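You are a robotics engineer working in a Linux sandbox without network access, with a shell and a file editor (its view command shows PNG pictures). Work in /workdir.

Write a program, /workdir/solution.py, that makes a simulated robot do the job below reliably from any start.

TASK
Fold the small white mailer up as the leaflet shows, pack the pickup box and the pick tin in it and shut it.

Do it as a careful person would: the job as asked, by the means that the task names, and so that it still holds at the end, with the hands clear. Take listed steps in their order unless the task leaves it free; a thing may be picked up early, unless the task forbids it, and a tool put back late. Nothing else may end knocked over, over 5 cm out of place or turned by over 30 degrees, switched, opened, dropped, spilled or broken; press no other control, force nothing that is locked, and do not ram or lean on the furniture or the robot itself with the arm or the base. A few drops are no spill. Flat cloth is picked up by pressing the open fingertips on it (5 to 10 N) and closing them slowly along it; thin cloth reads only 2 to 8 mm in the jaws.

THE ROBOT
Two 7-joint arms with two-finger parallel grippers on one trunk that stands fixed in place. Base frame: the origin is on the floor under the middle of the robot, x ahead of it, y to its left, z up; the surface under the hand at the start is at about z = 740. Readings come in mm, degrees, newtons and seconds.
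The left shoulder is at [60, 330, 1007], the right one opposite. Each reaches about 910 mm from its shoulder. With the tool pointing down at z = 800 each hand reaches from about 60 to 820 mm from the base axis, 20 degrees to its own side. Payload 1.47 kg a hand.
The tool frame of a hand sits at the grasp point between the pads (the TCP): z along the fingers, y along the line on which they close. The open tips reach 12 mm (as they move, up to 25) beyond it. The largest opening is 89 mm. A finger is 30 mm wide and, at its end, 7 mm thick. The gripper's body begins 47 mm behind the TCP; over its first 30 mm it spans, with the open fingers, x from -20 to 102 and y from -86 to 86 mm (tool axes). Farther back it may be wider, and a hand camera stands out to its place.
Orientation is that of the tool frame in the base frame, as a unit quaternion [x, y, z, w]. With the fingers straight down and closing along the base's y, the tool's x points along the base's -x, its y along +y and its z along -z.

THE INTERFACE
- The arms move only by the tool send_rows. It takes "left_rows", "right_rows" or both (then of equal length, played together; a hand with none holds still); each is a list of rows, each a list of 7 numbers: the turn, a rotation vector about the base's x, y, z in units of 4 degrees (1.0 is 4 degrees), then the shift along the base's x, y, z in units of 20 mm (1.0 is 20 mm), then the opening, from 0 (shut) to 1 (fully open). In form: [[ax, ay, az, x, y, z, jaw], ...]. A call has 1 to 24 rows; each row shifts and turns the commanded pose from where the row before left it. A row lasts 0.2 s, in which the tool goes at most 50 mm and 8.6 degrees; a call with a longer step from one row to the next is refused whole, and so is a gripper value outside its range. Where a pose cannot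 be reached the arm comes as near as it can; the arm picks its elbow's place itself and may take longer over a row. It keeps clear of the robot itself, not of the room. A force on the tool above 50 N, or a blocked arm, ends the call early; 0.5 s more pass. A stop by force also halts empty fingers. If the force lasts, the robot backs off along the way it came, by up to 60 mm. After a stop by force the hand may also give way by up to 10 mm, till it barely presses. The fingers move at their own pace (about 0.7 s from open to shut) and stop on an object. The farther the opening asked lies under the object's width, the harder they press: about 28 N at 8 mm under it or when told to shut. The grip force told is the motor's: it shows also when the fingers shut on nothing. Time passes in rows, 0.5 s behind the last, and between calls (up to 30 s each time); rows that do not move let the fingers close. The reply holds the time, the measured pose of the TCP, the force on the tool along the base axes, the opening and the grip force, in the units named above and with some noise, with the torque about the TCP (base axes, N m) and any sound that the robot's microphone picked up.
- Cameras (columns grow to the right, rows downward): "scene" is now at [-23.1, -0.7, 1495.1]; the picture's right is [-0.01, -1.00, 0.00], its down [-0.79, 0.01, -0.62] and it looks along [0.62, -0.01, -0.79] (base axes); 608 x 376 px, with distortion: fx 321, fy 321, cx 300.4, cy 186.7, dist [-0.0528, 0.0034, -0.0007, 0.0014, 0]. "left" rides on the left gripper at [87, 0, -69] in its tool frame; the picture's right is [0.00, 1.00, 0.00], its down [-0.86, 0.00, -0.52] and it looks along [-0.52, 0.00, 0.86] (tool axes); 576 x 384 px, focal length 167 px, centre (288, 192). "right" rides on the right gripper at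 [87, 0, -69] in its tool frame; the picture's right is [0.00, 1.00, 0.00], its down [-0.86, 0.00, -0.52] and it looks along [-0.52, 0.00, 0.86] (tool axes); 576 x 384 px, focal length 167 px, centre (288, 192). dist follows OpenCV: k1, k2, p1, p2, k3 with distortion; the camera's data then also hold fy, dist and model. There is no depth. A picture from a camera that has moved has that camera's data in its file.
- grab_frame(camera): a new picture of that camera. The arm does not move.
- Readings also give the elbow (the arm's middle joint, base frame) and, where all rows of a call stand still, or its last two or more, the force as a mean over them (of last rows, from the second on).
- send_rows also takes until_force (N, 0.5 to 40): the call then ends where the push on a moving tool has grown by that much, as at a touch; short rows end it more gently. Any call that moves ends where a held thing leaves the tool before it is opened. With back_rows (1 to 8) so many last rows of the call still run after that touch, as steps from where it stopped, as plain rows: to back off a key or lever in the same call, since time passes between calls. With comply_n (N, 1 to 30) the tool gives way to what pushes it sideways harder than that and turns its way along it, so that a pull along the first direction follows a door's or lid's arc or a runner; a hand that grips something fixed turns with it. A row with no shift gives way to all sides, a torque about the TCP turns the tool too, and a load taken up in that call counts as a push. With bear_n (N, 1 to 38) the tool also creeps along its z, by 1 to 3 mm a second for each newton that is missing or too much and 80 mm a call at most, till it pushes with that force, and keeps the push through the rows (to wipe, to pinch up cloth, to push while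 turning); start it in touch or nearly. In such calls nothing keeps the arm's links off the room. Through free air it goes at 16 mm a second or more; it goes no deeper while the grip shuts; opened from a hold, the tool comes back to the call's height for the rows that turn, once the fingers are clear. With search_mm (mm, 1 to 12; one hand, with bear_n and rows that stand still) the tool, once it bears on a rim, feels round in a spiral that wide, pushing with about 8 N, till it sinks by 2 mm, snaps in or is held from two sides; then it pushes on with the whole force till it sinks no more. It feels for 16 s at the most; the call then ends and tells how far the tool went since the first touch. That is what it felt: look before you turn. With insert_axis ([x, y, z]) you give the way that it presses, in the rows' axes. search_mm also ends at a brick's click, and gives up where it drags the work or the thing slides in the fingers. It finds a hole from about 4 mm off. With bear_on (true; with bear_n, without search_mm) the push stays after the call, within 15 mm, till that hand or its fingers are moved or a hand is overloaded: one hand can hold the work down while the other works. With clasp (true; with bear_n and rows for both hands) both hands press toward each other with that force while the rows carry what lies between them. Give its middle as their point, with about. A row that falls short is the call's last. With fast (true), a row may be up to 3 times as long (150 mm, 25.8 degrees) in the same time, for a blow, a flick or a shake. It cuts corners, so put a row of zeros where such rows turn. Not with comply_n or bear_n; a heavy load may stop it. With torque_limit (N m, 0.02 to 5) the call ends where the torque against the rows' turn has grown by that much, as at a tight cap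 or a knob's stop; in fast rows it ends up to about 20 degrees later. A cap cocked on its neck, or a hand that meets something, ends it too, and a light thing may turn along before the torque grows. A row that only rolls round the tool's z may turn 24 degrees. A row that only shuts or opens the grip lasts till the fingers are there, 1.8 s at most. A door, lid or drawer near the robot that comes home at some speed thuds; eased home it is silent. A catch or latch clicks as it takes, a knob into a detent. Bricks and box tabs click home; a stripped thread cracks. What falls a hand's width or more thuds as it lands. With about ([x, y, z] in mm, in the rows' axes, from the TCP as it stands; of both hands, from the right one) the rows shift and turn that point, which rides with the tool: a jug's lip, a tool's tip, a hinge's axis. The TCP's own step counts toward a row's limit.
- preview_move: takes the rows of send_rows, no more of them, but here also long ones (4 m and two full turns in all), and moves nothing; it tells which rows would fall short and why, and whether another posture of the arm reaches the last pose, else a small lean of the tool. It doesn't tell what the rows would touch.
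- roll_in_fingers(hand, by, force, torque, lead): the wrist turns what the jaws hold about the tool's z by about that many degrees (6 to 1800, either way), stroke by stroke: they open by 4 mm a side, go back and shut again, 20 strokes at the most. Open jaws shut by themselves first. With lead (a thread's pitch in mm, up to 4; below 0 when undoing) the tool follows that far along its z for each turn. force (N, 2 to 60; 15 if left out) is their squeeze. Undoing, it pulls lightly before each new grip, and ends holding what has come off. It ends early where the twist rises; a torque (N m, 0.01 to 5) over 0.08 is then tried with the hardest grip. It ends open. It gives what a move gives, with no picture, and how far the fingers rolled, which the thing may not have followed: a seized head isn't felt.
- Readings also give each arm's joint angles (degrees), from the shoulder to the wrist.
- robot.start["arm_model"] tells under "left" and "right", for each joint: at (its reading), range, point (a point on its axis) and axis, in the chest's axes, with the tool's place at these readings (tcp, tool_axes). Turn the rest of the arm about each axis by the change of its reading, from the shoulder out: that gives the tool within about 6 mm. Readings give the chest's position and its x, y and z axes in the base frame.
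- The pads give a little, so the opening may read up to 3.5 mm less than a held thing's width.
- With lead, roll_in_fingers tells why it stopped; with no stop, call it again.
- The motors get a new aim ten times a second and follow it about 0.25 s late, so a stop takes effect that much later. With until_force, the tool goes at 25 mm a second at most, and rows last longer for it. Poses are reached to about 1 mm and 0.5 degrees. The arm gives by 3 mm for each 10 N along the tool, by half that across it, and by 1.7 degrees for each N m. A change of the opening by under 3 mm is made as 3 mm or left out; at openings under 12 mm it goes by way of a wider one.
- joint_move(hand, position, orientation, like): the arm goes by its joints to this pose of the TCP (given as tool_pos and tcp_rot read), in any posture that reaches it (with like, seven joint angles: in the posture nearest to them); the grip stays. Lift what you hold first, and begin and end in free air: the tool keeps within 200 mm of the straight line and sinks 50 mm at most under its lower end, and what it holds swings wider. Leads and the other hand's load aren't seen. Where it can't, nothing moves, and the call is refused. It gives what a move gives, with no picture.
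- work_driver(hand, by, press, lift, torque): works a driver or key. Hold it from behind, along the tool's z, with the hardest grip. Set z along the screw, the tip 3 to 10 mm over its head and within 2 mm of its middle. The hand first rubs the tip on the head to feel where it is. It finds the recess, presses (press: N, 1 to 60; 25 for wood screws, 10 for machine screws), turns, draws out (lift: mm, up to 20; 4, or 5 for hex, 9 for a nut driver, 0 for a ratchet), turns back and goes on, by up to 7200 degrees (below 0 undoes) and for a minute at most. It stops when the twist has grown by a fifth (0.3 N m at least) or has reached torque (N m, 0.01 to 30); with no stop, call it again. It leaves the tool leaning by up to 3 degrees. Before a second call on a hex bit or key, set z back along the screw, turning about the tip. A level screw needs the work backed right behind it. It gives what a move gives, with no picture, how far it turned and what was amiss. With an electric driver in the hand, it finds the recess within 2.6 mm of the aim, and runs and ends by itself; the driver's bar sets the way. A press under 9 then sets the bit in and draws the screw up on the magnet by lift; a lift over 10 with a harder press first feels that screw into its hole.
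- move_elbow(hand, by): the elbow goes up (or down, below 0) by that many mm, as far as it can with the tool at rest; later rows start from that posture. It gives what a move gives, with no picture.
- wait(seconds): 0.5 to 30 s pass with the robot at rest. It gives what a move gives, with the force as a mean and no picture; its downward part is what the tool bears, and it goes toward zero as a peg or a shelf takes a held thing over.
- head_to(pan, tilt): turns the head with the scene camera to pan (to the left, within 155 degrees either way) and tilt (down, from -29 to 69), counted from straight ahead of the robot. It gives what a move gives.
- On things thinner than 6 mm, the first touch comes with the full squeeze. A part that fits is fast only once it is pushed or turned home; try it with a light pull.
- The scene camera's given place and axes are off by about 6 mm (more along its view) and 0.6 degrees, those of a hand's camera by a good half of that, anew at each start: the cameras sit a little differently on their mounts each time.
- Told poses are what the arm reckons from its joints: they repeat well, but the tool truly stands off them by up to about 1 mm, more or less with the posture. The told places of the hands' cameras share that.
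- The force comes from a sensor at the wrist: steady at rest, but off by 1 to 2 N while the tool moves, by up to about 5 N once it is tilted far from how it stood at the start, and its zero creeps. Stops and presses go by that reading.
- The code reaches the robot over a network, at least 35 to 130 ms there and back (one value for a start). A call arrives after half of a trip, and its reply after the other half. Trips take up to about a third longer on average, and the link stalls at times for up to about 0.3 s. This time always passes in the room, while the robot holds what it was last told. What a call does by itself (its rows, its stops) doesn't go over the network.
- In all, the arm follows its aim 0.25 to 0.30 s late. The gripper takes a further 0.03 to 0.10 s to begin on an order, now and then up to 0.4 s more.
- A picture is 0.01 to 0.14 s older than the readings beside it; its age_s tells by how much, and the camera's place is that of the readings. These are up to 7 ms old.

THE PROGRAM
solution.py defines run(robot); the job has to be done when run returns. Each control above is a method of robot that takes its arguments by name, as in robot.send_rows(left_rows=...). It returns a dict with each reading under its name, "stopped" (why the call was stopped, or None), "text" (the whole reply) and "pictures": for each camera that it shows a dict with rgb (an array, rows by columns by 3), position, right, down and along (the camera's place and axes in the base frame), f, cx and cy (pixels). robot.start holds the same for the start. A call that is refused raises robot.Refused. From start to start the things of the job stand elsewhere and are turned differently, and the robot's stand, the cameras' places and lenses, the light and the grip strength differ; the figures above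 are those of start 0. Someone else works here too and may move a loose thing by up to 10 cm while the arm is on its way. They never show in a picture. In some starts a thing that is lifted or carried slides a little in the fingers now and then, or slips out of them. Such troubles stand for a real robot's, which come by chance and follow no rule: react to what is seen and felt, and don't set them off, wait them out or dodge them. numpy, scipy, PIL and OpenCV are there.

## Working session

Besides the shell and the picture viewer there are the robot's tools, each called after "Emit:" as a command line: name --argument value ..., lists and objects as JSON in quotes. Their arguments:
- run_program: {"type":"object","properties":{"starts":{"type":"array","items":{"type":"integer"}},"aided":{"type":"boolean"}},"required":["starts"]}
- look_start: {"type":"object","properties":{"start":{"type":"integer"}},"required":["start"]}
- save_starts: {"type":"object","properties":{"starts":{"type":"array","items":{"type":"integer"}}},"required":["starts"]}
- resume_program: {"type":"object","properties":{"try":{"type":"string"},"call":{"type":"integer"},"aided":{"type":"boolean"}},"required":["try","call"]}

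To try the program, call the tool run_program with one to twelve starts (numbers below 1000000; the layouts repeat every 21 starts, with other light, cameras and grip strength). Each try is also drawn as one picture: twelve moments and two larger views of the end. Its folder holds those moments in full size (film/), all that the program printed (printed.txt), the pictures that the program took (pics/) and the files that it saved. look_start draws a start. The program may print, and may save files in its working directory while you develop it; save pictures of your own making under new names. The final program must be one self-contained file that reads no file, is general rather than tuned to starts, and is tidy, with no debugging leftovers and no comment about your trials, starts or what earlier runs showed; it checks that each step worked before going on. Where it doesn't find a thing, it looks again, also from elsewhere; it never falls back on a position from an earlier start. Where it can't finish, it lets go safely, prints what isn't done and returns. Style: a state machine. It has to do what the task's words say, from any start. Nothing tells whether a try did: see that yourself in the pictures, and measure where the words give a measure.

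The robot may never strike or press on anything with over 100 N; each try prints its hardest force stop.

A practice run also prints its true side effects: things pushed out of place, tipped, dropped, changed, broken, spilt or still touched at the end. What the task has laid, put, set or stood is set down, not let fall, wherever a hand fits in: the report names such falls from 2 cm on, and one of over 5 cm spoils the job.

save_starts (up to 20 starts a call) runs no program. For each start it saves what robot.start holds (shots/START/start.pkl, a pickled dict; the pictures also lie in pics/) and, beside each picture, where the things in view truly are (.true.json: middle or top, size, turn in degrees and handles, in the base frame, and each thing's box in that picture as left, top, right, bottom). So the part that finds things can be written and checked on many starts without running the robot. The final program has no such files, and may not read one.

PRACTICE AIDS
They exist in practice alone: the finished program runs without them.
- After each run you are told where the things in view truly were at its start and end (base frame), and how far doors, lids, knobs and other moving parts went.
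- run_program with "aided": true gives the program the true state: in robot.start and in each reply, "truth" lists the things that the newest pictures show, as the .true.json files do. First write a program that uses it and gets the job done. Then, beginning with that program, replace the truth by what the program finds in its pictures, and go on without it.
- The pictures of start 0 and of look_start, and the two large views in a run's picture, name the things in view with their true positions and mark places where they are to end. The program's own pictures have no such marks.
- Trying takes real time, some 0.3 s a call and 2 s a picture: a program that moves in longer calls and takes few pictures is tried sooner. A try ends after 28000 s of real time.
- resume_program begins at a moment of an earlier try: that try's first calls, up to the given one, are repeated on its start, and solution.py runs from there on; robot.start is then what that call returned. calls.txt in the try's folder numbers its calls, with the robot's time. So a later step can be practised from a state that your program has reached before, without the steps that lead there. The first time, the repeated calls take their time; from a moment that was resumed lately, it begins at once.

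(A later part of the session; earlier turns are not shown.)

```bash
cd /workdir && cat src/p2_arms.py
```

```text
# ---------------------------------------------------------------- moving

TIP = 24.0  # from the TCP to the ends of the shut fingers
OPEN = 89.0
JOINT_STIFFNESS = vec(430, 520, 800, 800, 400, 400, 400)  # N m / rad


class Way(NamedTuple):
    """A waypoint: where the ends of the shut fingers are, the tool's axes and the opening. None: as before."""
    tip: object = None
    rot: object = None
    jaw: float = None
    step: float = 40.0  # the longest row
    rows: int = 1  # the fewest rows

    def but(self, **changes):
        return self._replace(**changes)


def tool(along, camera):
    """Tool axes with the fingers along one direction and the camera's side toward another."""
    z = unit(along)
    x = unit(camera - z * np.dot(camera, z))
    return np.column_stack([x, np.cross(z, x), z])


def upright(camera, toward=X, lean=0):
    """Fingers down, with the wrist leaning toward a direction."""
    return turn(np.cross(Z, toward), lean) @ tool(-Z, camera)


def shortfall(jaw):
    """How far the finger ends draw back at this opening."""
    return 54.3 - math.sqrt(55 ** 2 - (jaw / 2 - 8.5) ** 2)


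def jaws_at(point, rot, jaw, step=40.0):
    """The waypoint that has the middle between the open finger ends at this point."""
    return Way(np.asarray(point, float) + shortfall(jaw) * rot[:, 2], rot, jaw, step)


def against(point, normal, rot, step=40.0):
    """The waypoint at which the shut fingers rest at this point on a face with this normal."""
    a, b = rot[:, 0] @ normal, rot[:, 1] @ normal
    offset = 15 * math.tanh(5 * a) * rot[:, 0] + 7 * math.tanh(5 * b) * rot[:, 1]
    return Way(point + offset + normal * (15 * abs(a) + 7 * abs(b) - offset @ normal), rot, 0, step)


class Chain:
    """The kinematics of one arm in the base frame."""

    def __init__(self, start, hand):
        model, origin, axes = start["arm_model"][NAME[hand]], start["chest position"], np.array(start["chest axes"])
        self.zero, self.range = np.array(model["at"]), np.array(model["range"])
        self.points, self.axes = np.array(model["point"]) @ axes + origin, np.array(model["axis"]) @ axes
        self.tcp = np.array(model["tcp"]) @ axes + origin
        self.rot = Rotation.from_matrix((np.array(model["tool_axes"]) @ axes).T).as_matrix()
        self.hand = hand

    def forward(self, joints):
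        """The TCP, the tool's axes, and a point on each joint's axis and its direction."""
        rot, shift, points, axes = np.eye(3), np.zeros(3), np.zeros((7, 3)), np.zeros((7, 3))
        for i in range(7):
            points[i], axes[i] = rot @ self.points[i] + shift, rot @ self.axes[i]
            bend = turn(axes[i], joints[i] - self.zero[i])
            rot, shift = bend @ rot, bend @ (shift - points[i]) + points[i]
        return rot @ self.tcp + shift, rot @ self.rot, points, axes

    def posture(self, tcp, rot):
        """Joint angles for this pose with the elbow up and the wrist unflipped."""
        camera = self.hand * math.degrees(math.atan2(rot[1, 0], rot[0, 0]))
        wanted = vec(0, 20, 15, 110, 0, 50, wrap(camera + 35) - 15)
        joints = wanted.copy()
        for k in range(60):
            at, axes_now, points, axes = self.forward(joints)
            error = np.r_[(tcp - at) / 300, cv2.Rodrigues(rot @ axes_now.T)[0].ravel()]
            jacobian = np.vstack([np.cross(axes, at - points).T / 300, axes.T])
            inverse = jacobian.T @ np.linalg.inv(jacobian @ jacobian.T + 1e-3 * np.eye(6))
            change = inverse @ error + (k < 45) * 0.3 * (np.eye(7) - inverse @ jacobian) @ np.radians(wanted - joints)
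            joints += np.degrees(change * min(1, 0.4 / (np.abs(change).max() + 1e-9)))
            joints = np.clip(joints, self.range[:, 0] + 2, self.range[:, 1] - 2)
        return joints


class Arms:
    """Moves both arms along waypoints that are given in a frame on the table."""

    def __init__(self, robot):
        self.robot, self.reply = robot, robot.start
        self.frame = Place(0, 0)
        self.chains = {hand: Chain(robot.start, hand) for hand in HANDS}
        self.ordered = {hand: self.measured(hand) for hand in HANDS}
        self.jaws = {hand: self.width(hand) for hand in HANDS}
        self.clicks = 0

    def reading(self, hand, name):
        return np.asarray(self.reply[f"{NAME[hand]}_{name}"], float)

    def measured(self, hand):
        return self.reading(hand, "tool_pos"), Rotation.from_quat(self.reading(hand, "tcp_rot")).as_matrix()

    def width(self, hand):
        return float(self.reading(hand, "width"))

    def force(self, hand):
        return self.reading(hand, "contact_force") @ self.frame.axes

    def local(self, tcp, rot):
        return self.frame.to_local(tcp + TIP * rot[:, 2]), self.frame.axes.T @ rot

    def in_base(self, way):
        rot = self.frame.axes @ way.rot
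        return self.frame.to_base(way.tip) - TIP * rot[:, 2], rot

    def aim(self, hand):
        """The waypoint that the hand was last sent to."""
        return Way(*self.local(*self.ordered[hand]), self.jaws[hand])

    def tip(self, hand):
        """Where the hand's finger ends are."""
        return self.local(*self.measured(hand))[0]

    def give(self, hand, force):
        """How far the arm gives way to this force on the finger ends."""
        tcp, rot, points, axes = self.chains[hand].forward(self.reading(hand, "joint angles"))
        jacobian = (np.cross(axes, tcp + TIP * rot[:, 2] - points) @ self.frame.axes).T / 1000
        return 1000 * (jacobian / JOINT_STIFFNESS) @ jacobian.T @ force

    def rows_for(self, routes):
        """Cuts the hands' routes into rows that keep step with each other."""
        now, rows = {hand: self.aim(hand) for hand in routes}, []
        for k in range(max(map(len, routes.values()))):
            legs, count = {}, 1
            for hand, route in routes.items():
                way, old = route[k] if k < len(route) else Way(), now[hand]
                new = Way(*(old[i] if way[i] is None else way[i] for i in range(3)))
                shift, spin = np.asarray(new.tip, float) - old.tip, Rotation.from_matrix(new.rot @ old.rot.T)
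                legs[hand], now[hand] = (old, shift, spin.as_rotvec(), new.jaw), new.but(tip=old.tip + shift)
                count = max(count, way.rows, math.ceil(np.linalg.norm(shift) / way.step - 1e-6),
                            math.ceil(math.degrees(spin.magnitude()) / 7 - 1e-6))
            rows += [{hand: Way(old.tip + shift * i / count, cv2.Rodrigues(spin * i / count)[0] @ old.rot, jaw)
                      for hand, (old, shift, spin, jaw) in legs.items()} for i in range(1, count + 1)]
        return rows

    def send(self, rows, **options):
        """Plays up to 24 rows; tells why they were stopped, if they were."""
        lists, ordered, jaws = {}, dict(self.ordered), dict(self.jaws)
        for row in rows:
            for hand in rows[0]:
                way = row.get(hand) or Way(*self.local(*ordered[hand]), jaws[hand])
                (tcp, rot), (old_tcp, old_rot) = self.in_base(way), ordered[hand]
                spin = np.degrees(Rotation.from_matrix(rot @ old_rot.T).as_rotvec())
                lists.setdefault(f"{NAME[hand]}_rows", []).append(
                    np.r_[spin / 4, (tcp - old_tcp) / 20, np.clip(way.jaw / OPEN, 0, 1)].tolist())
                ordered[hand], jaws[hand] = (tcp, rot), way.jaw
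        self.reply = self.robot.send_rows(**lists, **options)
        self.ordered, self.jaws = ordered, jaws
        self.clicks += self.reply["text"].count("click")
        if self.reply["stopped"]:
            touch = "as much as was asked" in self.reply["text"]
            self.ordered.update({hand: self.measured(hand) for hand in (rows[0] if touch else HANDS)})
            return "touch" if touch else "loss" if "held thing" in self.reply["text"] else "block"
        return None

    def move(self, routes, holding=False, **options):
        """Takes the hands along their routes (hand -> waypoints). True if until_force ended the move."""
        rows, jolts = self.rows_for(routes), 0
        while rows:
            before = {hand: self.aim(hand) for hand in HANDS}
            bearing = [hand for hand in HANDS if hand not in routes and np.linalg.norm(self.force(hand)) > 8]
            stop = self.send(rows[:24], **options)
            if stop == "touch":
                return True
            if stop is None:
                rows = rows[24:]
                continue
            # The move goes on after a jolt to the hand that holds the mailer down, or when loose card left the jaws.
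            row, name = re.search(r"stopped in row (\d+) \((\w+) hand", self.reply["text"]).groups()
            if stop == "block":
                jolts += 1
                require(jolts < 3 and name in map(NAME.get, bearing), f"the {name} hand was blocked")
            else:
                require(not holding, "the thing slipped out of the fingers")
            rest = rows[max(int(row) - 1 - (stop == "block"), 0):]
            still = {hand: [before[hand].but(step=4)] for hand in HANDS if hand not in routes}
            rows = self.rows_for({hand: [Way()] * len(still) + [rest[0][hand]] for hand in routes} | still) + rest[1:]
        for hand in routes:
            if np.linalg.norm(self.tip(hand) - self.aim(hand).tip) > 10 + 1.5 * np.linalg.norm(self.force(hand)):
                self.ordered[hand] = self.measured(hand)
                raise Setback(f"the {NAME[hand]} hand fell short of its aim")
        return False

    def go(self, hand, *ways, **options):
        return self.move({hand: ways}, **options)

    def shift(self, hand, by, step=40.0, **options):
        return self.go(hand, Way(self.aim(hand).tip + by, step=step), **options)

    def repose(self, hand, way):
        """Takes a hand in free air to this waypoint, by its joints unless its posture is already about right."""
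        tcp, rot = self.in_base(way)
        joints = self.chains[hand].posture(tcp, rot)
        if np.abs(joints - self.reading(hand, "joint angles")).max() > 35:
            self.reply = self.robot.joint_move(hand=NAME[hand], position=tcp.tolist(), like=joints.tolist(),
                                               orientation=Rotation.from_matrix(rot).as_quat().tolist())
            self.ordered[hand] = self.measured(hand) if self.reply["stopped"] else (tcp, rot)
            require(not self.reply["stopped"], "a hand was blocked")
        else:
            self.go(hand, way)

    def push(self, hand, force, zero, along=np.eye(3)):
        """Leans the fingers on what they touch until they exert this force, as far as it lies along these axes."""
        size = np.linalg.norm(force)
        for _ in range(4):
            missing = along.T @ along @ (force + self.force(hand) - zero)
            if np.linalg.norm(missing) < max(1.2, 0.12 * size):
                break
            self.shift(hand, self.give(hand, missing * min(1, size / np.linalg.norm(missing))), step=4)
        return (zero - self.force(hand)) @ force / size

    def hold_down(self, hand, point, rot, force, sideways=(0, 0)):
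        """Presses the shut fingers down on the card at this point."""
        tip = np.asarray(point, float) + (15 * abs(rot[2, 0]) + 1.5 * abs(rot[2, 1])) * Z
        self.go(hand, Way(tip + 22 * Z, rot, 0), Way(tip + 9 * Z, step=14))
        zero = self.force(hand)
        self.go(hand, Way(tip + 3 * Z), Way(tip - self.give(hand, force * Z), step=6))
        require(self.push(hand, vec(*sideways, -force), zero) > force / 2 and abs(self.tip(hand)[2] - tip[2]) < 8,
                "the fingers did not come to bear on the mailer")
```

```bash
cd /workdir && sed -n 1,420p src/p5_job.py
```

```text
# ---------------------------------------------------------------- hand poses at the mailer

def behind(point, out, lean, jaw=0, depth=0, step=12):
    """Pushing toward the base from the direction out, the wrist leaning away from it.

    The point is on the front edge of the shut fingers, or on the far pad of the open ones, depth above its end.
    """
    rot = upright(Y if out[0] else X, out, lean)
    across = np.sign(rot[:, 1] @ out) * (-jaw / 2 if jaw else 6.5)
    return jaws_at(np.asarray(point, float) + across * rot[:, 1] + depth * rot[:, 2], rot, jaw, step)


def on_end_wall(end, v, angle, lean, out=1.5, step=12):
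    """Pushing near the top of the back or front wall as it stands at this angle."""
    up, outward = vec(end * cosd(angle), 0, sind(angle)), vec(end * sind(angle), 0, -cosd(angle))
    radius = np.interp(angle, (100, 140), (50, 52))
    return behind(vec(end * 54, v, 1.5) + radius * up + out * outward, end * X, lean, step=step)


def on_ear(side, end, angle, step=15):
    """Pushing an ear as it stands at this angle; the wrist leans clear of the lid and of the other hand."""
    if end > 0:
        swing, lean = np.interp(angle, (0, 30, 60, 90, 120), (0, 10, 30, 60, 85)), np.interp(angle, (30, 120), (35, 28))
    else:
        swing, lean = np.interp(angle, (60, 150), (0, -50)), np.interp(angle, (60, 150), (20, 25))
    along, normal = vec(-end * sind(angle), side * cosd(angle), 0), vec(end * cosd(angle), side * sind(angle), 0)
    rot = upright(side * Y, vec(-sind(swing), side * cosd(swing), 0), lean)
    return against(vec(end * 56, side * 85, 24) + 36 * along + 1.5 * normal, normal, rot, step)


def at_side_wall(side, w, z, lean=0, step=15):
    """The inner edge of the shut finger ends at (w, z), the wrist leaning outward."""
    rot = upright(-side * Y, side * Y, lean)
    return Way(vec(0, side * w, z) - 15 * rot[:, 0], rot, 0, step)


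def astride(side, inner, z, outer, lean=0, step=8):
    """The jaws across a side wall: the inner pad's end at (inner, z), the outer one's at w = outer."""
    jaw = (outer - inner) / cosd(lean)
    middle = vec(0, side * (inner + outer) / 2, z - jaw / 2 * sind(lean))
    return jaws_at(middle, upright(-X, side * Y, lean), jaw, step)


def lid_axes(tilt):
    """Along the lid from its hinge, and out of its inner face. The lid is shut at a tilt of 0 and upright at 90."""
    return vec(-cosd(tilt), 0, sind(tilt)), vec(-sind(tilt), 0, -cosd(tilt))


def on_lid(tilt, along, v=0, depth=0):
    up, inward = lid_axes(tilt)
    return vec(54.6, v, 60.7) + along * up + depth * inward


def on_flap(tilt, fold, along, clear=0):
    """A point on the flap's outer face, or clear of it."""
    ahead, inward = lid_axes(tilt - fold)
    return on_lid(tilt, 104.8) + along * ahead - (1.5 + clear) * inward


def beside_lid(side, tilt, w, depth, jaw, along=55, step=15):
    """Reaching in from the side with the jaws across the lid; the front pad ends at w, depth before the lid."""
    up = lid_axes(tilt)[0]
    rot = tool(-side * Y * cosd(18) - up * sind(18), up)
    return jaws_at(on_lid(tilt, along, side * w, depth - jaw / 2), rot, jaw, step)


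def spanning(rear, front, step):
    """The left hand from above, with the ends of its two pads at these points."""
    return jaws_at((rear + front) / 2, tool(np.cross(Y, rear - front), -Y), np.linalg.norm(rear - front), step)


def over_crease(tilt, fold):
    """One pad on the lid and one on the flap, which keeps the flap folded as the lid comes down."""
    return spanning(on_lid(tilt, 78, 0, -1.5), on_flap(tilt, fold, 33), 12)


def backward(slope):
    return vec(cosd(slope), 0, -sind(slope))


# ---------------------------------------------------------------- the job

class State(Enum):
    SURVEY = auto()
    TURN_BLANK = auto()
    LIFT_LID = auto()
    BACK_WALL = auto()
    FRONT_WALL = auto()
    SQUARE_UP = auto()
    RIGHT_EARS = auto()
    LEFT_EARS = auto()
    LEFT_WALL = auto()
    RIGHT_WALL = auto()
    PACK_BOX = auto()
    PACK_TIN = auto()
    WINGS = auto()
    SHUT_LID = auto()
    DONE = auto()


class Job:
    """The state machine. Each step looks, acts, checks the result and names the next state, or raises Setback."""

    ATTEMPTS = 4

    def __init__(self, robot):
        self.robot, self.arms = robot, Arms(robot)
        self.mounts = {camera: np.zeros(6) for camera in ("scene", "left", "right")}
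        self.edge = self.layout = self.mailer = None
        self.folds, self.loose, self.items = {}, set(), {}
        self.state, self.setbacks = State.SURVEY, Counter()

    def run(self):
        while self.state is not State.DONE:
            try:
                self.state = self.step()
            except (Setback, self.robot.Refused) as trouble:
                print(f"{self.state.name}: {trouble}")
                self.setbacks[self.state] += 1
                self.let_go()
                if self.setbacks[self.state] >= self.ATTEMPTS:
                    print("Not done:", ", ".join(s.name for s in State if self.state.value <= s.value < State.DONE.value))
                    return
        print("The mailer is folded, packed and shut.")

    def step(self):
        return {
            State.SURVEY: self.survey,
            State.TURN_BLANK: self.turn_blank,
            State.LIFT_LID: self.lift_lid,
            State.BACK_WALL: self.back_wall,
            State.FRONT_WALL: self.front_wall,
            State.SQUARE_UP: self.square_up,
            State.RIGHT_EARS: lambda: self.ears(RIGHT, State.LEFT_EARS),
            State.LEFT_EARS: lambda: self.ears(LEFT, State.LEFT_WALL),
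            State.LEFT_WALL: self.left_wall,
            State.RIGHT_WALL: self.right_wall,
            State.PACK_BOX: self.pack_box,
            State.PACK_TIN: self.pack_tin,
            State.WINGS: self.wings,
            State.SHUT_LID: self.shut_lid,
        }[self.state]()

    # ---- looking

    def view(self, camera):
        return View(camera, self.robot.grab_frame(camera=camera)["pictures"][camera], self.mounts, self.edge)

    def locate(self, *hands):
        """Measures where the mailer is with these hands' cameras, and works in its frame from now on."""
        faces = mailer_faces(self.folds, self.loose)
        views = [self.view(NAME[hand]) for hand in hands]
        place, share = fit(views, faces, CARD_TINT, self.mailer)
        if share < 0.6:
            views.append(self.view("scene"))
            yaws = self.mailer.yaw + np.arange(-48, 49, 6)
            guesses = [view.search(faces, CARD_TINT, self.mailer, (140, 140), yaws)[0] for view in views]
            place, share = max([(place, share)] + [fit(views, faces, CARD_TINT, guess) for guess in guesses],
                               key=lambda result: result[1])
            require(share > 0.45, "the mailer is not to be seen")
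        self.mailer = self.arms.frame = place
        return views

    def bare(self, views, otherwise):
        """Whether the table shows where the mailer would, if its creases stood otherwise."""
        table = rectangle(self.edge + 8, self.edge + 330, -420, 420) + TABLE * Z
        wood = total = 0
        for view in views:
            region = view.silhouette(mailer_faces(self.folds | otherwise), self.mailer) & view.covering(table)
            region = (region > grown(view.silhouette(mailer_faces(self.folds), self.mailer), 3)) & ~view.dark
            wood, total = wood + np.sum(region & view.wooden()), total + np.sum(region)
        return total < 30 or wood / total > 0.6

    def find(self, item, views):
        """Where the item lies on the table, or None."""
        near = Place(self.edge + 200, 0)
        place, score = max((view.search(item.faces, item.tint, near, (200, 600), item.yaws, item.mark) for view in views),
                           key=lambda result: result[1])
        return fit(views, item.faces, item.tint, place)[0] if score > 0.3 else None

    # ---- hands

    def park(self, hand, camera=90):
        """Takes a hand up and aside, into a good posture. Its camera's heading: 0 ahead, 90 outward, -90 inward."""
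        self.arms.frame = Place(min(self.mailer.x - 50, self.edge + 90), self.mailer.y)
        tip = self.arms.aim(hand).tip
        spot = vec(0, hand * 270, 250)
        self.arms.go(hand, Way(vec(tip[0], tip[1], max(tip[2], 130))), Way(spot))
        self.arms.repose(hand, Way(spot, upright(heading(hand * camera))))
        self.arms.frame = self.mailer

    def let_go(self):
        """Opens the jaws a little and draws both hands back along their fingers."""
        for hand in HANDS:
            try:
                tip, rot = self.arms.local(*self.arms.measured(hand))
                jaw = min(self.arms.width(hand) + 12, OPEN)
                self.arms.go(hand, Way(tip, rot, jaw, rows=2), Way(tip - (tip[2] < 200) * 90 * rot[:, 2], step=15))
            except (Setback, self.robot.Refused) as trouble:
                print(f"While letting go: {trouble}")

    def prise(self, hand, edge, out, radius, jaw, lean, force, top):
        """Lifts a flat panel by a pad's friction on its edge, to the angle top, and lets it spring part way back."""
        arms = self.arms

        def pad(clear, z, step):
            return behind(edge + clear * out + z * Z, out, lean, jaw, step=step)

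        arms.go(hand, pad(12, 40, 40), pad(12, 9, 15))
        zero = arms.force(hand)
        touch = pad(0, 0, 4)
        arms.go(hand, pad(12, 0, 4), touch, touch.but(tip=touch.tip - arms.give(hand, force * out)))
        arms.push(hand, -force * out - 3 * Z, zero, np.array([out, Z]))
        require((arms.force(hand) - zero) @ out > 0.6 * force, "the finger did not find the card's edge")
        start, first = arms.aim(hand).tip, math.degrees(16 / radius)
        arms.go(hand, *(Way(start + radius * ((cosd(a) - 1) * out + sind(a) * Z), step=4 if a <= first else 10)
                        for a in (*np.linspace(0, first, 3)[1:], *np.linspace(first, top, 6)[1:])), Way(rows=2))
        load = arms.force(hand)
        arms.go(hand, pad(15, radius * sind(top), 20), Way(rows=2))
        require(np.linalg.norm(load - arms.force(hand)) > 0.8, "the card's edge slipped off the finger")

    def crease(self, hand, end, v, arc, last):
        """Bends an end wall far over, so that it springs back to about upright."""
        arms = self.arms
        zero = arms.force(hand)
        arms.go(hand, *(on_end_wall(end, v, angle, lean) for angle, lean in arc + ((120, 40), (140, 33), (155, 28))))
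        for angle in last:
            if np.linalg.norm(arms.force(hand) - zero) < 27:
                arms.go(hand, on_end_wall(end, v, angle, 25, step=5))
        resisted = np.linalg.norm(arms.force(hand) - zero) > 4
        arms.go(hand, *(on_end_wall(end, v, angle, lean, 4, 20) for angle, lean in ((150, 30), (120, 40), (90, 42))),
                behind((end * 115, v, 45), end * X, 42, step=20))
        require(resisted, "the wall was not under the finger")

    def steady(self, hand):
        """One hand holds the base down, leaning out of the other's way."""
        rot = upright(hand * Y, hand * Y, 20)
        self.arms.go(hand, Way((-10, hand * 60, 120), rot, 0))
        self.arms.hold_down(hand, (0, hand * 30, CARD), rot, 22)

    @staticmethod
    def lookout(hand):
        return Way((0, hand * 150, 150), upright(hand * Y), 0)

    # ---- finding things and making room

    def survey(self):
        arms = self.arms
        arms.frame = Place(0, 0)
        for hand in HANDS:
            arms.repose(hand, Way((340, hand * 500, 250), upright(hand * Y)))
        self.robot.head_to(pan=(0, 15, -15)[self.setbacks[State.SURVEY] % 3], tilt=54)
        self.edge = None
        scene = self.view("scene")
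        self.edge, faces = scene.edge, mailer_faces({})
        place, score = scene.search(faces, CARD_TINT, Place(self.edge + 180, 0), (200, 320), range(-180, 180, 6))
        require(score > 0.5, "the mailer is not to be seen")
        place = fit([scene], faces, CARD_TINT, place)[0]

        # Two views by each hand tell both where the blank is and how the cameras sit on their mounts.
        views, arms.frame = [scene], Place(min(place.x, self.edge + 150, 580), place.y)
        for cameras in ({hand: hand * Y for hand in HANDS}, {hand: X for hand in HANDS}):
            arms.move({hand: [Way((0, hand * 140, 170), upright(cameras[hand]), 0), Way(rows=2)] for hand in HANDS})
            views += [self.view(NAME[hand]) for hand in HANDS]
        self.mailer, share = fit(views, faces, CARD_TINT, place, calibrate=True)
        require(share > 0.8, "the pictures of the mailer do not agree")
        self.edge = table_edge(scene)
        self.items = {item: self.find(item, [scene]) or self.find(item, views) for item in (BOX, TIN)}
        require(all(self.items.values()), "the pickup box or the pick tin is not to be seen")
        self.layout = Layout(scene, self.edge, self.mailer, self.items)
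        return State.TURN_BLANK

    def make_room(self, views):
        """Moves aside an item that lies where the mailer or the fingers are going to be; tells whether it did."""
        flat = self.mailer if self.state is State.TURN_BLANK else None
        turned = self.layout.turned if self.state.value <= State.SQUARE_UP.value else None
        room = self.layout.room(flat, turned, self.layout.square if turned else self.mailer)
        for item in self.items:
            place = self.items[item] = self.find(item, views) or self.items[item]
            if self.layout.overlaps(room, item, place):
                others = sum(self.layout.footprint(other, at) for other, at in self.items.items() if other is not item)
                hand = self.pick(item)
                spot = self.layout.spot_for(item, self.arms.frame, hand, room | others)
                self.arms.go(hand, Way((0, 0, 20), step=10), holding=True)
                self.arms.frame = spot
                self.arms.go(hand, Way((0, 0, 20), step=20), holding=True)
                self.set_down(hand, item, (0, 0, 0))
                self.items[item] = spot
                self.park(hand)
                return True
        return False

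    def pick(self, item):
        """Grips an item where it lies, in whose frame the arms are then; gives the hand that holds it."""
        arms, place = self.arms, self.items[item]
        hand = LEFT if place.y > self.mailer.y else RIGHT
        self.park(-hand)

        def gripped_at(at):
            camera = wrap(hand * at.yaw + 105, 180) - 105 if item is BOX else -135
            return Place(at.x, at.y, hand * camera)

        self.park(hand, hand * gripped_at(place).yaw)
        jaw, heights = item.width + 26, [110, 38]
        for _ in range(6):
            arms.frame = gripped_at(place)
            arms.go(hand, jaws_at((0, 0, heights[0]), upright(X), jaw), Way(rows=2))
            view = self.view(NAME[hand])
            seen, share = fit([view], item.faces, item.tint, place)
            if share < 0.35 or view.share_of(item, seen) < 0.2:
                heights = [110, 38]
                arms.go(hand, jaws_at((0, 0, 150), upright(X), jaw), Way(rows=2))
                seen = self.find(item, [self.view(NAME[hand]), self.view("scene")])
                if not seen:
                    self.items[item] = self.look_around_for(item)
                    raise Setback(f"the {item.name} was no longer there")
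            elif seen.distance(place) < 15:
                heights.pop(0)
            place = self.items[item] = seen
            if not heights:
                break
        require(not heights, f"the {item.name} is hard to make out")
        arms.frame = gripped_at(place)
        require(not arms.go(hand, jaws_at((0, 0, 26), upright(X), jaw), jaws_at((0, 0, 7), upright(X), jaw, 5),
                            until_force=6), f"a finger came down on the {item.name}")
        arms.go(hand, jaws_at((0, 0, 7), upright(X), item.width).but(jaw=0), Way(rows=2))
        require(abs(arms.width(hand) - item.width) < 4, f"the {item.name} is not squarely in the jaws")
        return hand

    def look_around_for(self, item):
        for hand in HANDS:
            self.park(hand)
        return self.find(item, [self.view(camera) for camera in self.mounts]) or self.items[item]

    def set_down(self, hand, item, point):
        """Lowers the held item until it stands at this point, and lets go of it."""
        arms, rot = self.arms, self.arms.aim(hand).rot
        low = jaws_at(np.add(point, (0, 0, 4)), rot, item.width, 5).but(jaw=0)
        arms.go(hand, low, holding=True, until_force=4)
        require(arms.tip(hand)[2] < low.tip[2] + 14, f"the {item.name} came down on something")
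        tip = arms.tip(hand)
        arms.go(hand, Way(tip, jaw=item.width + 8), Way(rows=2), Way(tip + 38 * Z, step=15))

    # ---- the end walls

    def turn_blank(self):
        arms = self.arms
        if self.make_room(self.locate(*HANDS)):
            return self.state
        slide = self.layout.next_slide(self.mailer)
        middle = slide.start.toward(slide.end, 0.5).yaw
        rots = {hand: upright(X if abs(wrap(hand * middle + 10)) < 100 else -X) for hand in HANDS}

        def fingers(spread, z, step=40):
            return {hand: Way(corner + spread * np.sign(corner) + z * Z, rots[hand], 0, step)
                    for hand, corner in slide.corners.items()}

        def move(*stations):
            arms.move({hand: [station[hand] for station in stations] for hand in HANDS})

        move(fingers(10, 150), fingers(10, 70))
        self.locate(*HANDS)
        if self.mailer.distance(slide.start) > 15:
            move(fingers(10, 150))
            raise Setback("the mailer has been moved")
        move(fingers(10, 6), fingers(10, -1.5, 8), fingers(-1, -1.5, 8))
        grip, route = fingers(-1, -1.5), [self.mailer.toward(slide.end, share) for share in np.linspace(0, 1, 15)[1:]]
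        move(*({hand: self.carried(grip[hand], place) for hand in HANDS} for place in route))
        self.mailer = arms.frame = route[-1]
        move(fingers(5, 0), fingers(10, 70), fingers(10, 150))
        self.locate(*HANDS)
        require(self.mailer.distance(slide.end) < 12 and abs(wrap(self.mailer.yaw - slide.end.yaw)) < 5,
                "the mailer did not follow the fingers")
        return State.LIFT_LID if slide.end is self.layout.turned else self.state

    def carried(self, way, place):
        """Where a waypoint on the mailer gets to when the mailer moves to this place."""
        return Way(self.mailer.to_local(place.to_base(way.tip)), turn(Z, place.yaw - self.mailer.yaw) @ way.rot)

    def hold_for_back_wall(self):
        rot = upright(Y, -X, 35)
        self.arms.go(LEFT, Way((-40, 0, 110), rot, 0))
        self.arms.hold_down(LEFT, (-20, 0, CARD), rot, 18, (3, 0))

    def lift_lid(self):
        """Gets the jaws round the far edge and swings the lid up, which bends the back wall half way."""
        arms = self.arms
        arms.move({LEFT: [Way((-60, 60, 150), upright(Y), 0)], RIGHT: [Way((200, -40, 150), upright(Y), 0)]})
        if self.make_room(self.locate(*HANDS)):
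            return self.state
        self.hold_for_back_wall()
        self.locate(RIGHT)
        self.prise(RIGHT, vec(270, 0, 0), X, radius=180, jaw=70, lean=6, force=6, top=36)

        def radial(angle, radius):
            return vec(54 + radius * cosd(angle), 0, radius * sind(angle))

        arms.go(RIGHT, behind((295, 0, 60), X, 25, 70, step=40), behind((285, 0, 6), X, 25, 70, step=20),
                *(behind(radial(angle, 212), X, lean, 70, depth, 18)
                  for angle, depth, lean in ((4, 11, 25), (12, 20, 28), (24, 26, 33), (36, 29, 36))))
        arms.go(RIGHT, Way(jaw=0))
        require(1.5 < arms.width(RIGHT) < 6, "the flap is not in the jaws")
        self.folds.update(back=45, lid=10)
        self.loose.add("back")
        arms.go(RIGHT, *(Way(radial(angle, radius), upright(Y, X, lean), step=25) for angle, radius, lean in (
            (55, 181, 30), (70, 181, 18), (85, 181, 6), (100, 181, -5), (112, 181, -10), (95, 179, -3), (80, 178, 10),
            (62, 177, 28))))
        arms.go(RIGHT, Way(jaw=53), Way(radial(58, 235)), Way((260, 0, 150), upright(Y, X, 42), 0))
        return State.BACK_WALL

    def back_wall(self):
        arms = self.arms
        if self.setbacks[self.state]:
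            arms.go(RIGHT, Way((260, 0, 150), upright(Y, X, 42), 0))
            self.hold_for_back_wall()
        arms.go(RIGHT, Way((230, 0, 60)), behind((150, 0, 38), X, 42, step=40))
        self.crease(RIGHT, 1, 0, ((60, 42), (80, 42), (100, 42)), (163, 170, 176))
        self.folds.update({"back": 78, "lid": -25} | {("back ear", side): -30 for side in HANDS})
        arms.move({LEFT: [Way((-30, 0, 30)), Way((-135, 0, 70), upright(Y))],
```

```bash
cd /workdir && sed -n 420,700p src/p5_job.py
```

```text
        arms.move({LEFT: [Way((-30, 0, 30)), Way((-135, 0, 70), upright(Y))],
                   RIGHT: [Way(), Way((200, 0, 110)), Way((220, 0, 270), upright(Y))]})
        return State.FRONT_WALL

    def front_wall(self):
        arms = self.arms
        self.park(LEFT, self.mailer.yaw + 90)
        arms.move({LEFT: [Way((-135, 28, 150), upright(Y), 0)], RIGHT: [Way((150, -20, 270), upright(Y), 0)]})
        views = self.locate(*HANDS)
        if self.make_room(views):
            return self.state
        arms.go(RIGHT, Way((15, 28, 270)), Way((15, 28, 100)))
        arms.hold_down(RIGHT, (20, 28, CARD), upright(Y), 23, (-6, 0))
        self.locate(LEFT)
        self.prise(LEFT, vec(-112.4, 28, 0), -X, radius=58.4, jaw=30, lean=9, force=11, top=48)
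        self.loose.add("front")
        arms.go(LEFT, Way((-145, -50, 35), upright(Y, -X, 45), 0), behind((-122, -50, 13), -X, 45, step=10))
        self.crease(LEFT, -1, -50, ((14, 45), (25, 45), (40, 45), (60, 42), (80, 42), (100, 42)), (163,))
        self.folds.update({"front": 85} | {("front ear", side): -25 for side in HANDS})
        arms.move({LEFT: [Way(), Way((-110, -50, 100), upright(Y), 40)],
                   RIGHT: [Way((10, 28, 60)), Way((10, 28, 270))]})
        return State.SQUARE_UP

    def grip_front_wall(self, hand, lean):
        """Pinches the front wall from above, which also sets it upright; gives the waypoint of the grip."""
        grip = Way(vec(-54, hand * 42, 22), upright(hand * Y, hand * Y, lean))
        self.arms.go(hand, Way(grip.tip - 8 * X - 85 * grip.rot[:, 2], grip.rot, 50), Way(grip.tip - 8 * X, step=20),
                     grip.but(jaw=0, rows=3))
        require(1.5 < self.arms.width(hand) < 6, "the front wall is not in the jaws")
        self.folds["front"] = 90
        return grip

    def leave_front_wall(self, hand):
        tip, rot, *_ = self.arms.aim(hand)
        self.arms.go(hand, Way(jaw=30), Way(rows=2), Way(tip - 70 * rot[:, 2], step=25))

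    def square_up(self):
        """Draws the mailer by its front wall to where it stands square before the robot."""
        arms, goal = self.arms, self.layout.square
        arms.move({LEFT: [Way((-110, 45, 150), upright(Y), 40)], RIGHT: [Way((150, -120, 270), upright(Y), 0)]})
        self.locate(*HANDS)
        grip = self.grip_front_wall(LEFT, 0)
        arms.go(LEFT, *(self.carried(grip, self.mailer.toward(goal, share)) for share in np.linspace(0, 1, 12)[1:]))
        self.mailer = arms.frame = goal
        self.leave_front_wall(LEFT)
        return State.RIGHT_EARS

    # ---- the ears and the side walls

    def look_from_both_sides(self):
        """Locates the mailer with both hands free, after moving aside whatever is in the way."""
        for _ in range(3):
            for hand in HANDS:
                self.park(hand)
            self.arms.move({hand: [self.lookout(hand)] for hand in HANDS})
            if not self.make_room(self.locate(*HANDS)):
                break

    def ears(self, side, following):
        arms = self.arms
        self.look_from_both_sides()
        self.steady(-side)
        self.locate(side)
        for end in (1, -1):
            arms.go(side, Way((end * 60, side * 190, 100), on_ear(side, end, 0).rot, 0),
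                    Way((end * 108, side * 185, 45)), Way((end * 108, side * 124, 30)),
                    *(on_ear(side, end, angle) for angle in (0, 30, 60, 90, 120, 145, 163)))
            arms.go(side, *(on_ear(side, end, angle, 20) for angle in (145, 120, 90, 65)),
                    Way((end * 25, side * 150, 45)), Way((0, side * 170, 100)))
        arms.move({side: [self.lookout(side)], -side: [Way((0, -side * 45, 60)), Way((0, -side * 90, 130))]})
        self.folds.update({"front": 81, "back": 73, ("front ear", side): 80, ("back ear", side): 80})
        views = self.locate(side)
        require(all(self.bare(views, {(ear, side): -10}) for ear in ("front ear", "back ear")), "an ear still stands out")
        return following

    def raise_side_wall(self, side):
        """Stands the side wall up and takes its top between the open jaws; the other hand holds the front wall."""
        arms = self.arms

        def at(w, z, lean=0, step=15):
            return at_side_wall(side, w, z, lean, step)

        def arc(angle, lean, radius=85):
            return at(88.2 + radius * cosd(angle), 1.5 + radius * sind(angle), lean)

        grip = self.grip_front_wall(-side, 20)
        self.locate(side)
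        # Ears that stand out would jam the wall, so they are pushed in once more.
        arms.go(side, Way((0, side * 150, 25), upright(side * Y), 36), Way((0, side * 84, 25), step=15),
                Way((0, side * 150, 40)), Way((0, side * 240, 130), upright(X), 0))
        # The mailer is tipped, so that the fingers get under the wall's edge.
        pivot, tipped = vec(0, -side * 88, 0), turn(side * X, 9)
        arms.move({side: [at(235, 110, 10, 40), at(230, 24, 34, 30), at(190, 22, 34)],
                   -side: [Way(pivot + tipped @ (grip.tip - pivot), tipped @ grip.rot)]})
        arms.move({side: [Way(), arc(15, 34), arc(30, 34), arc(45, 34), arc(60, 34), arc(75, 30), arc(90, 20, 88),
                          arc(100, 10, 92), at(62, 93)], -side: [grip.but(tip=grip.tip - 2 * Z, rows=3)]})
        arms.go(side, Way((0, side * 69, 93), upright(-X), 0))
        self.folds["outer", side] = 90
        self.loose.add(("outer", side))
        require(self.bare([self.view(NAME[side])], {("outer", side): 0}), "the side wall has not come up")
        arms.go(side, *(astride(side, 69, 93, 69 + jaw) for jaw in (12, 25, 38, 50)), astride(side, 52, 82, 102, step=10))

    def roll_inner_wall(self, side):
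        """Rolls the inner wall over the ears, lets its tabs drop into their slots and presses them home."""
        arms, heard = self.arms, self.arms.clicks
        arms.go(side, *(astride(side, *station) for station in (
            (45, 72, 98, 5), (43, 64, 94, 15), (43, 60, 90, 20), (42, 44, 90, 15), (47, 30, 90, 10), (54, 18, 90, 5),
            (58, 10, 90), (60, 8, 90))))
        arms.go(side, astride(side, 66, 8, 90), astride(side, 72, 8, 90).but(rows=2), astride(side, 77, 8, 90).but(rows=2))
        for _ in range(2):
            # The tabs find their slots as a pinch that bears down on the doubled wall is eased.
            arms.go(side, astride(side, 80, 11, 90).but(jaw=0, rows=2))
            require(7 < arms.width(side) < 13, "the side wall is not doubled between the jaws")
            tip = arms.tip(side) * (1, 1, 0) + 4 * Z
            arms.go(side, Way(tip + side * 1.5 * Y, step=4))
            arms.go(side, Way(jaw=12.5, rows=2))
            arms.go(side, Way(tip - side * 1.5 * Y, rows=3))
        arms.go(side, astride(side, 60, 7, 100).but(rows=2), astride(side, 60, 90, 100, step=25))
        rot = upright(-X, side * Y, 15)
        arms.go(side, Way((0, side * 80, 100), rot, 0))
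        arms.hold_down(side, (0, side * 80, RIM), rot, 25, (0, -side * 3))
        arms.go(side, Way((0, side * 80, 66), step=6), Way((0, side * 90, 110)))
        require(arms.clicks > heard, "the tabs did not click home")
        self.folds.update({"front": 89, "back": 89} | {(name, side): 90 for name in (
            "outer", "top", "inner", "front ear", "back ear")})
        self.loose -= {("outer", side)}

    def left_wall(self):
        arms = self.arms
        self.look_from_both_sides()
        self.raise_side_wall(LEFT)

        # The right hand draws its two ears together, which stands both end walls upright.
        def brace(u, z, jaw, step=40):
            return jaws_at((u, -86, z), upright(-Y), jaw, step)

        self.leave_front_wall(RIGHT)
        arms.go(RIGHT, brace(3, 80, 88), brace(3, 68, 88), brace(2, 52, 88, 5))
        arms.go(RIGHT, brace(1, 50, 80), brace(0, 48, 72), brace(-1, 47, 64), brace(-2, 46, 56), brace(-3, 45, 50),
                Way(rows=2))
        self.roll_inner_wall(LEFT)
        arms.go(RIGHT, Way((0, -86, 75)), Way((0, -140, 130), jaw=0))
        return State.RIGHT_WALL

    def right_wall(self):
        self.look_from_both_sides()
        self.raise_side_wall(RIGHT)
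        self.roll_inner_wall(RIGHT)
        self.leave_front_wall(LEFT)
        self.loose = {"lid"}
        return State.PACK_BOX

    # ---- packing

    def pack(self, item, v):
        """Sets an item down in the mailer, lengthwise from front to back; gives the hand that did."""
        arms = self.arms
        hand = self.pick(item)
        arms.go(hand, Way((0, 0, 100), step=25), holding=True)
        arms.frame = self.mailer
        arms.go(hand, Way((0, hand * 170, 100), upright(heading(hand * -160))), Way((2, v, 100), upright(-X)),
                Way(rows=2), holding=True)
        self.locate(hand)
        arms.go(hand, Way((2, v, 78), upright(-X)), holding=True)
        self.set_down(hand, item, (2, v, CARD))
        return hand

    def packed(self, hand, item):
        """Draws the hand out and looks whether the item lies in the mailer."""
        self.arms.go(hand, Way(vec(*self.arms.aim(hand).tip[:2], 110), step=25), Way((30, 0, 130), jaw=OPEN), Way(rows=2))
        view = self.locate(hand)[0]
        floor = view.covering(self.mailer.to_base(rectangle(-52, 52, -79, 79) + 20 * Z)) > 0
        require(np.sum(view.marked(item.mark) & floor) > 0.04 * floor.sum(), f"the {item.name} is not in the mailer")
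        del self.items[item]
        self.arms.go(hand, Way((0, hand * 150, 150), jaw=0))

    def pack_box(self):
        hand = self.pack(BOX, 15)
        self.arms.go(hand, Way((2, -22, 47), jaw=0, rows=3), Way((2, -22, 9), step=15), Way((2, 15, 9), step=8),
                     Way((2, 7, 12)))
        self.packed(hand, BOX)
        return State.PACK_TIN

    def pack_tin(self):
        self.packed(self.pack(TIN, -16), TIN)
        return State.WINGS

    # ---- the lid

    def fold_wing(self, side, jaw):
        """Sweeps a wing round with the front pad and squeezes it against the lid, to this opening."""
        def at(w, depth, opening, step=15):
            return beside_lid(side, 92, w, depth, opening, step=step)

        arc = [at(77.2 + 38 * cosd(a) + 1.5 * sind(a), 38 * sind(a) - 1.5 * cosd(a) - lag, 56)
               for a, lag in ((0, 8), (25, 7), (50, 7), (75, 7), (95, 3), (115, 0))]
        self.arms.go(side, at(150, -14, 20, 40), at(114, -14, 20), *arc, at(48, 33, 54), at(44, 24, 36))
        self.arms.go(side, at(44, 17, 22).but(rows=2), at(44, max(jaw, 8.5) - 1.5, max(jaw, 8.5)).but(jaw=jaw, rows=3))

    def leave_wing(self, side):
        self.arms.go(side, *(beside_lid(side, 92, *station, step=20) for station in (
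            (46, 28, 38), (70, 40, 54), (100, 40, 54), (150, 30, 54))))

    def wings(self):
        arms = self.arms
        for hand in HANDS:
            self.park(hand, -135)
        arms.move({hand: [Way((0, hand * 170, 140), upright(heading(hand * -160)), 0)] for hand in HANDS})
        self.locate(*HANDS)
        tilt = 90 - self.folds["lid"]
        arms.move({LEFT: [beside_lid(LEFT, tilt, 170, 20, 36, step=40)],
                   RIGHT: [beside_lid(RIGHT, 92, 170, -14, 20, step=40)]})

        def pinch(angle):
            return beside_lid(LEFT, angle, 64, 1.5, 3, 60, 40).but(jaw=0)

        arms.go(LEFT, beside_lid(LEFT, tilt, 64, 20, 36, 60, 30), pinch(tilt).but(rows=3))
        require(1.5 < arms.width(LEFT) < 5.5, "the lid is not in the jaws")
        arms.go(LEFT, *(pinch(angle) for angle in np.linspace(tilt, 92, 4)[1:]))
        self.folds["lid"] = -3
        self.fold_wing(RIGHT, 0)
        require(5.5 < arms.width(RIGHT) < 12, "the right wing is not folded in the jaws")
        arms.go(LEFT, beside_lid(LEFT, 92, 64, 20, 40, 60), beside_lid(LEFT, 92, 150, 20, 40, step=40))
        self.fold_wing(LEFT, 14)
        self.leave_wing(LEFT)
        self.folds.update({("wing", LEFT): 88, ("wing", RIGHT): 100})
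        return State.SHUT_LID

    def shut_lid(self):
        arms = self.arms

        def rear_pad(fold, clear, slope, step=15):
            point = on_flap(92, fold, 37, clear)
            return spanning(point, point - 40 * backward(slope), step)

        def front_pad(fold, clear, slope):
            point = on_flap(92, fold, 33, clear)
            return spanning(point + 50 * backward(slope), point, 15)

        def on_top(tilt, slope, step=6):
            point = on_lid(tilt, 78, 0, -1.5)
            return spanning(point, point - 36 * backward(slope), step)

        # While the right hand keeps the lid up, the left creases the flap and takes it over.
        first = rear_pad(0, 20, 20, 40)
        arms.go(LEFT, first.but(tip=first.tip + (0, 120, 40)), first.but(tip=first.tip + 40 * Z), first,
                *(rear_pad(*station) for station in ((0, 3, 20), (15, 0, 20), (30, 0, 15), (50, 0, 5), (70, 0, 0),
                                                     (85, 0, -8), (104, 0, -15))))
        arms.go(LEFT, rear_pad(75, 0, 0), rear_pad(50, 5, 5), rear_pad(40, 12, 10))
        arms.go(LEFT, front_pad(45, 10, 15), front_pad(60, 3, 15), front_pad(80, 0, 15), front_pad(95, 0, 18),
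                over_crease(92, 108))
        self.leave_wing(RIGHT)

        # The right hand backs the mailer up as the left brings the lid down and the flap in behind the front wall.
        stop = against(vec(55.5, 0, 38), X, tool(vec(-0.55, 1.1, -1), X))
        arms.go(RIGHT, stop.but(tip=stop.tip + (30, -150, 60)), Way(stop.tip + 20 * X), Way(stop.tip + 2 * X, step=10))
        arms.go(LEFT, *(over_crease(*station) for station in ((80, 110), (65, 110), (50, 113), (40, 115), (32, 116),
                                                              (26, 116), (21, 115))))
        arms.go(LEFT, on_top(16, -27), on_top(10, -13), on_top(4, 4), on_top(0, 12), on_top(-4, 12).but(rows=3))
        arms.go(LEFT, on_top(10, 12), on_top(40, 12, 20), Way((0, 150, 170), upright(-Y)))
        arms.go(RIGHT, Way(stop.tip + (20, -40, 20)), Way(stop.tip + (10, -170, 100)))
        self.folds.update(lid=90, flap=90)
        for hand in HANDS:
            self.park(hand)
        arms.move({hand: [self.lookout(hand)] for hand in HANDS})
        require(self.bare(self.locate(*HANDS), {"lid": 50, "flap": 30}), "the lid sprang open")
        for hand in HANDS:
            self.park(hand)
        return State.DONE


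def run(robot):
    Job(robot).run()
```

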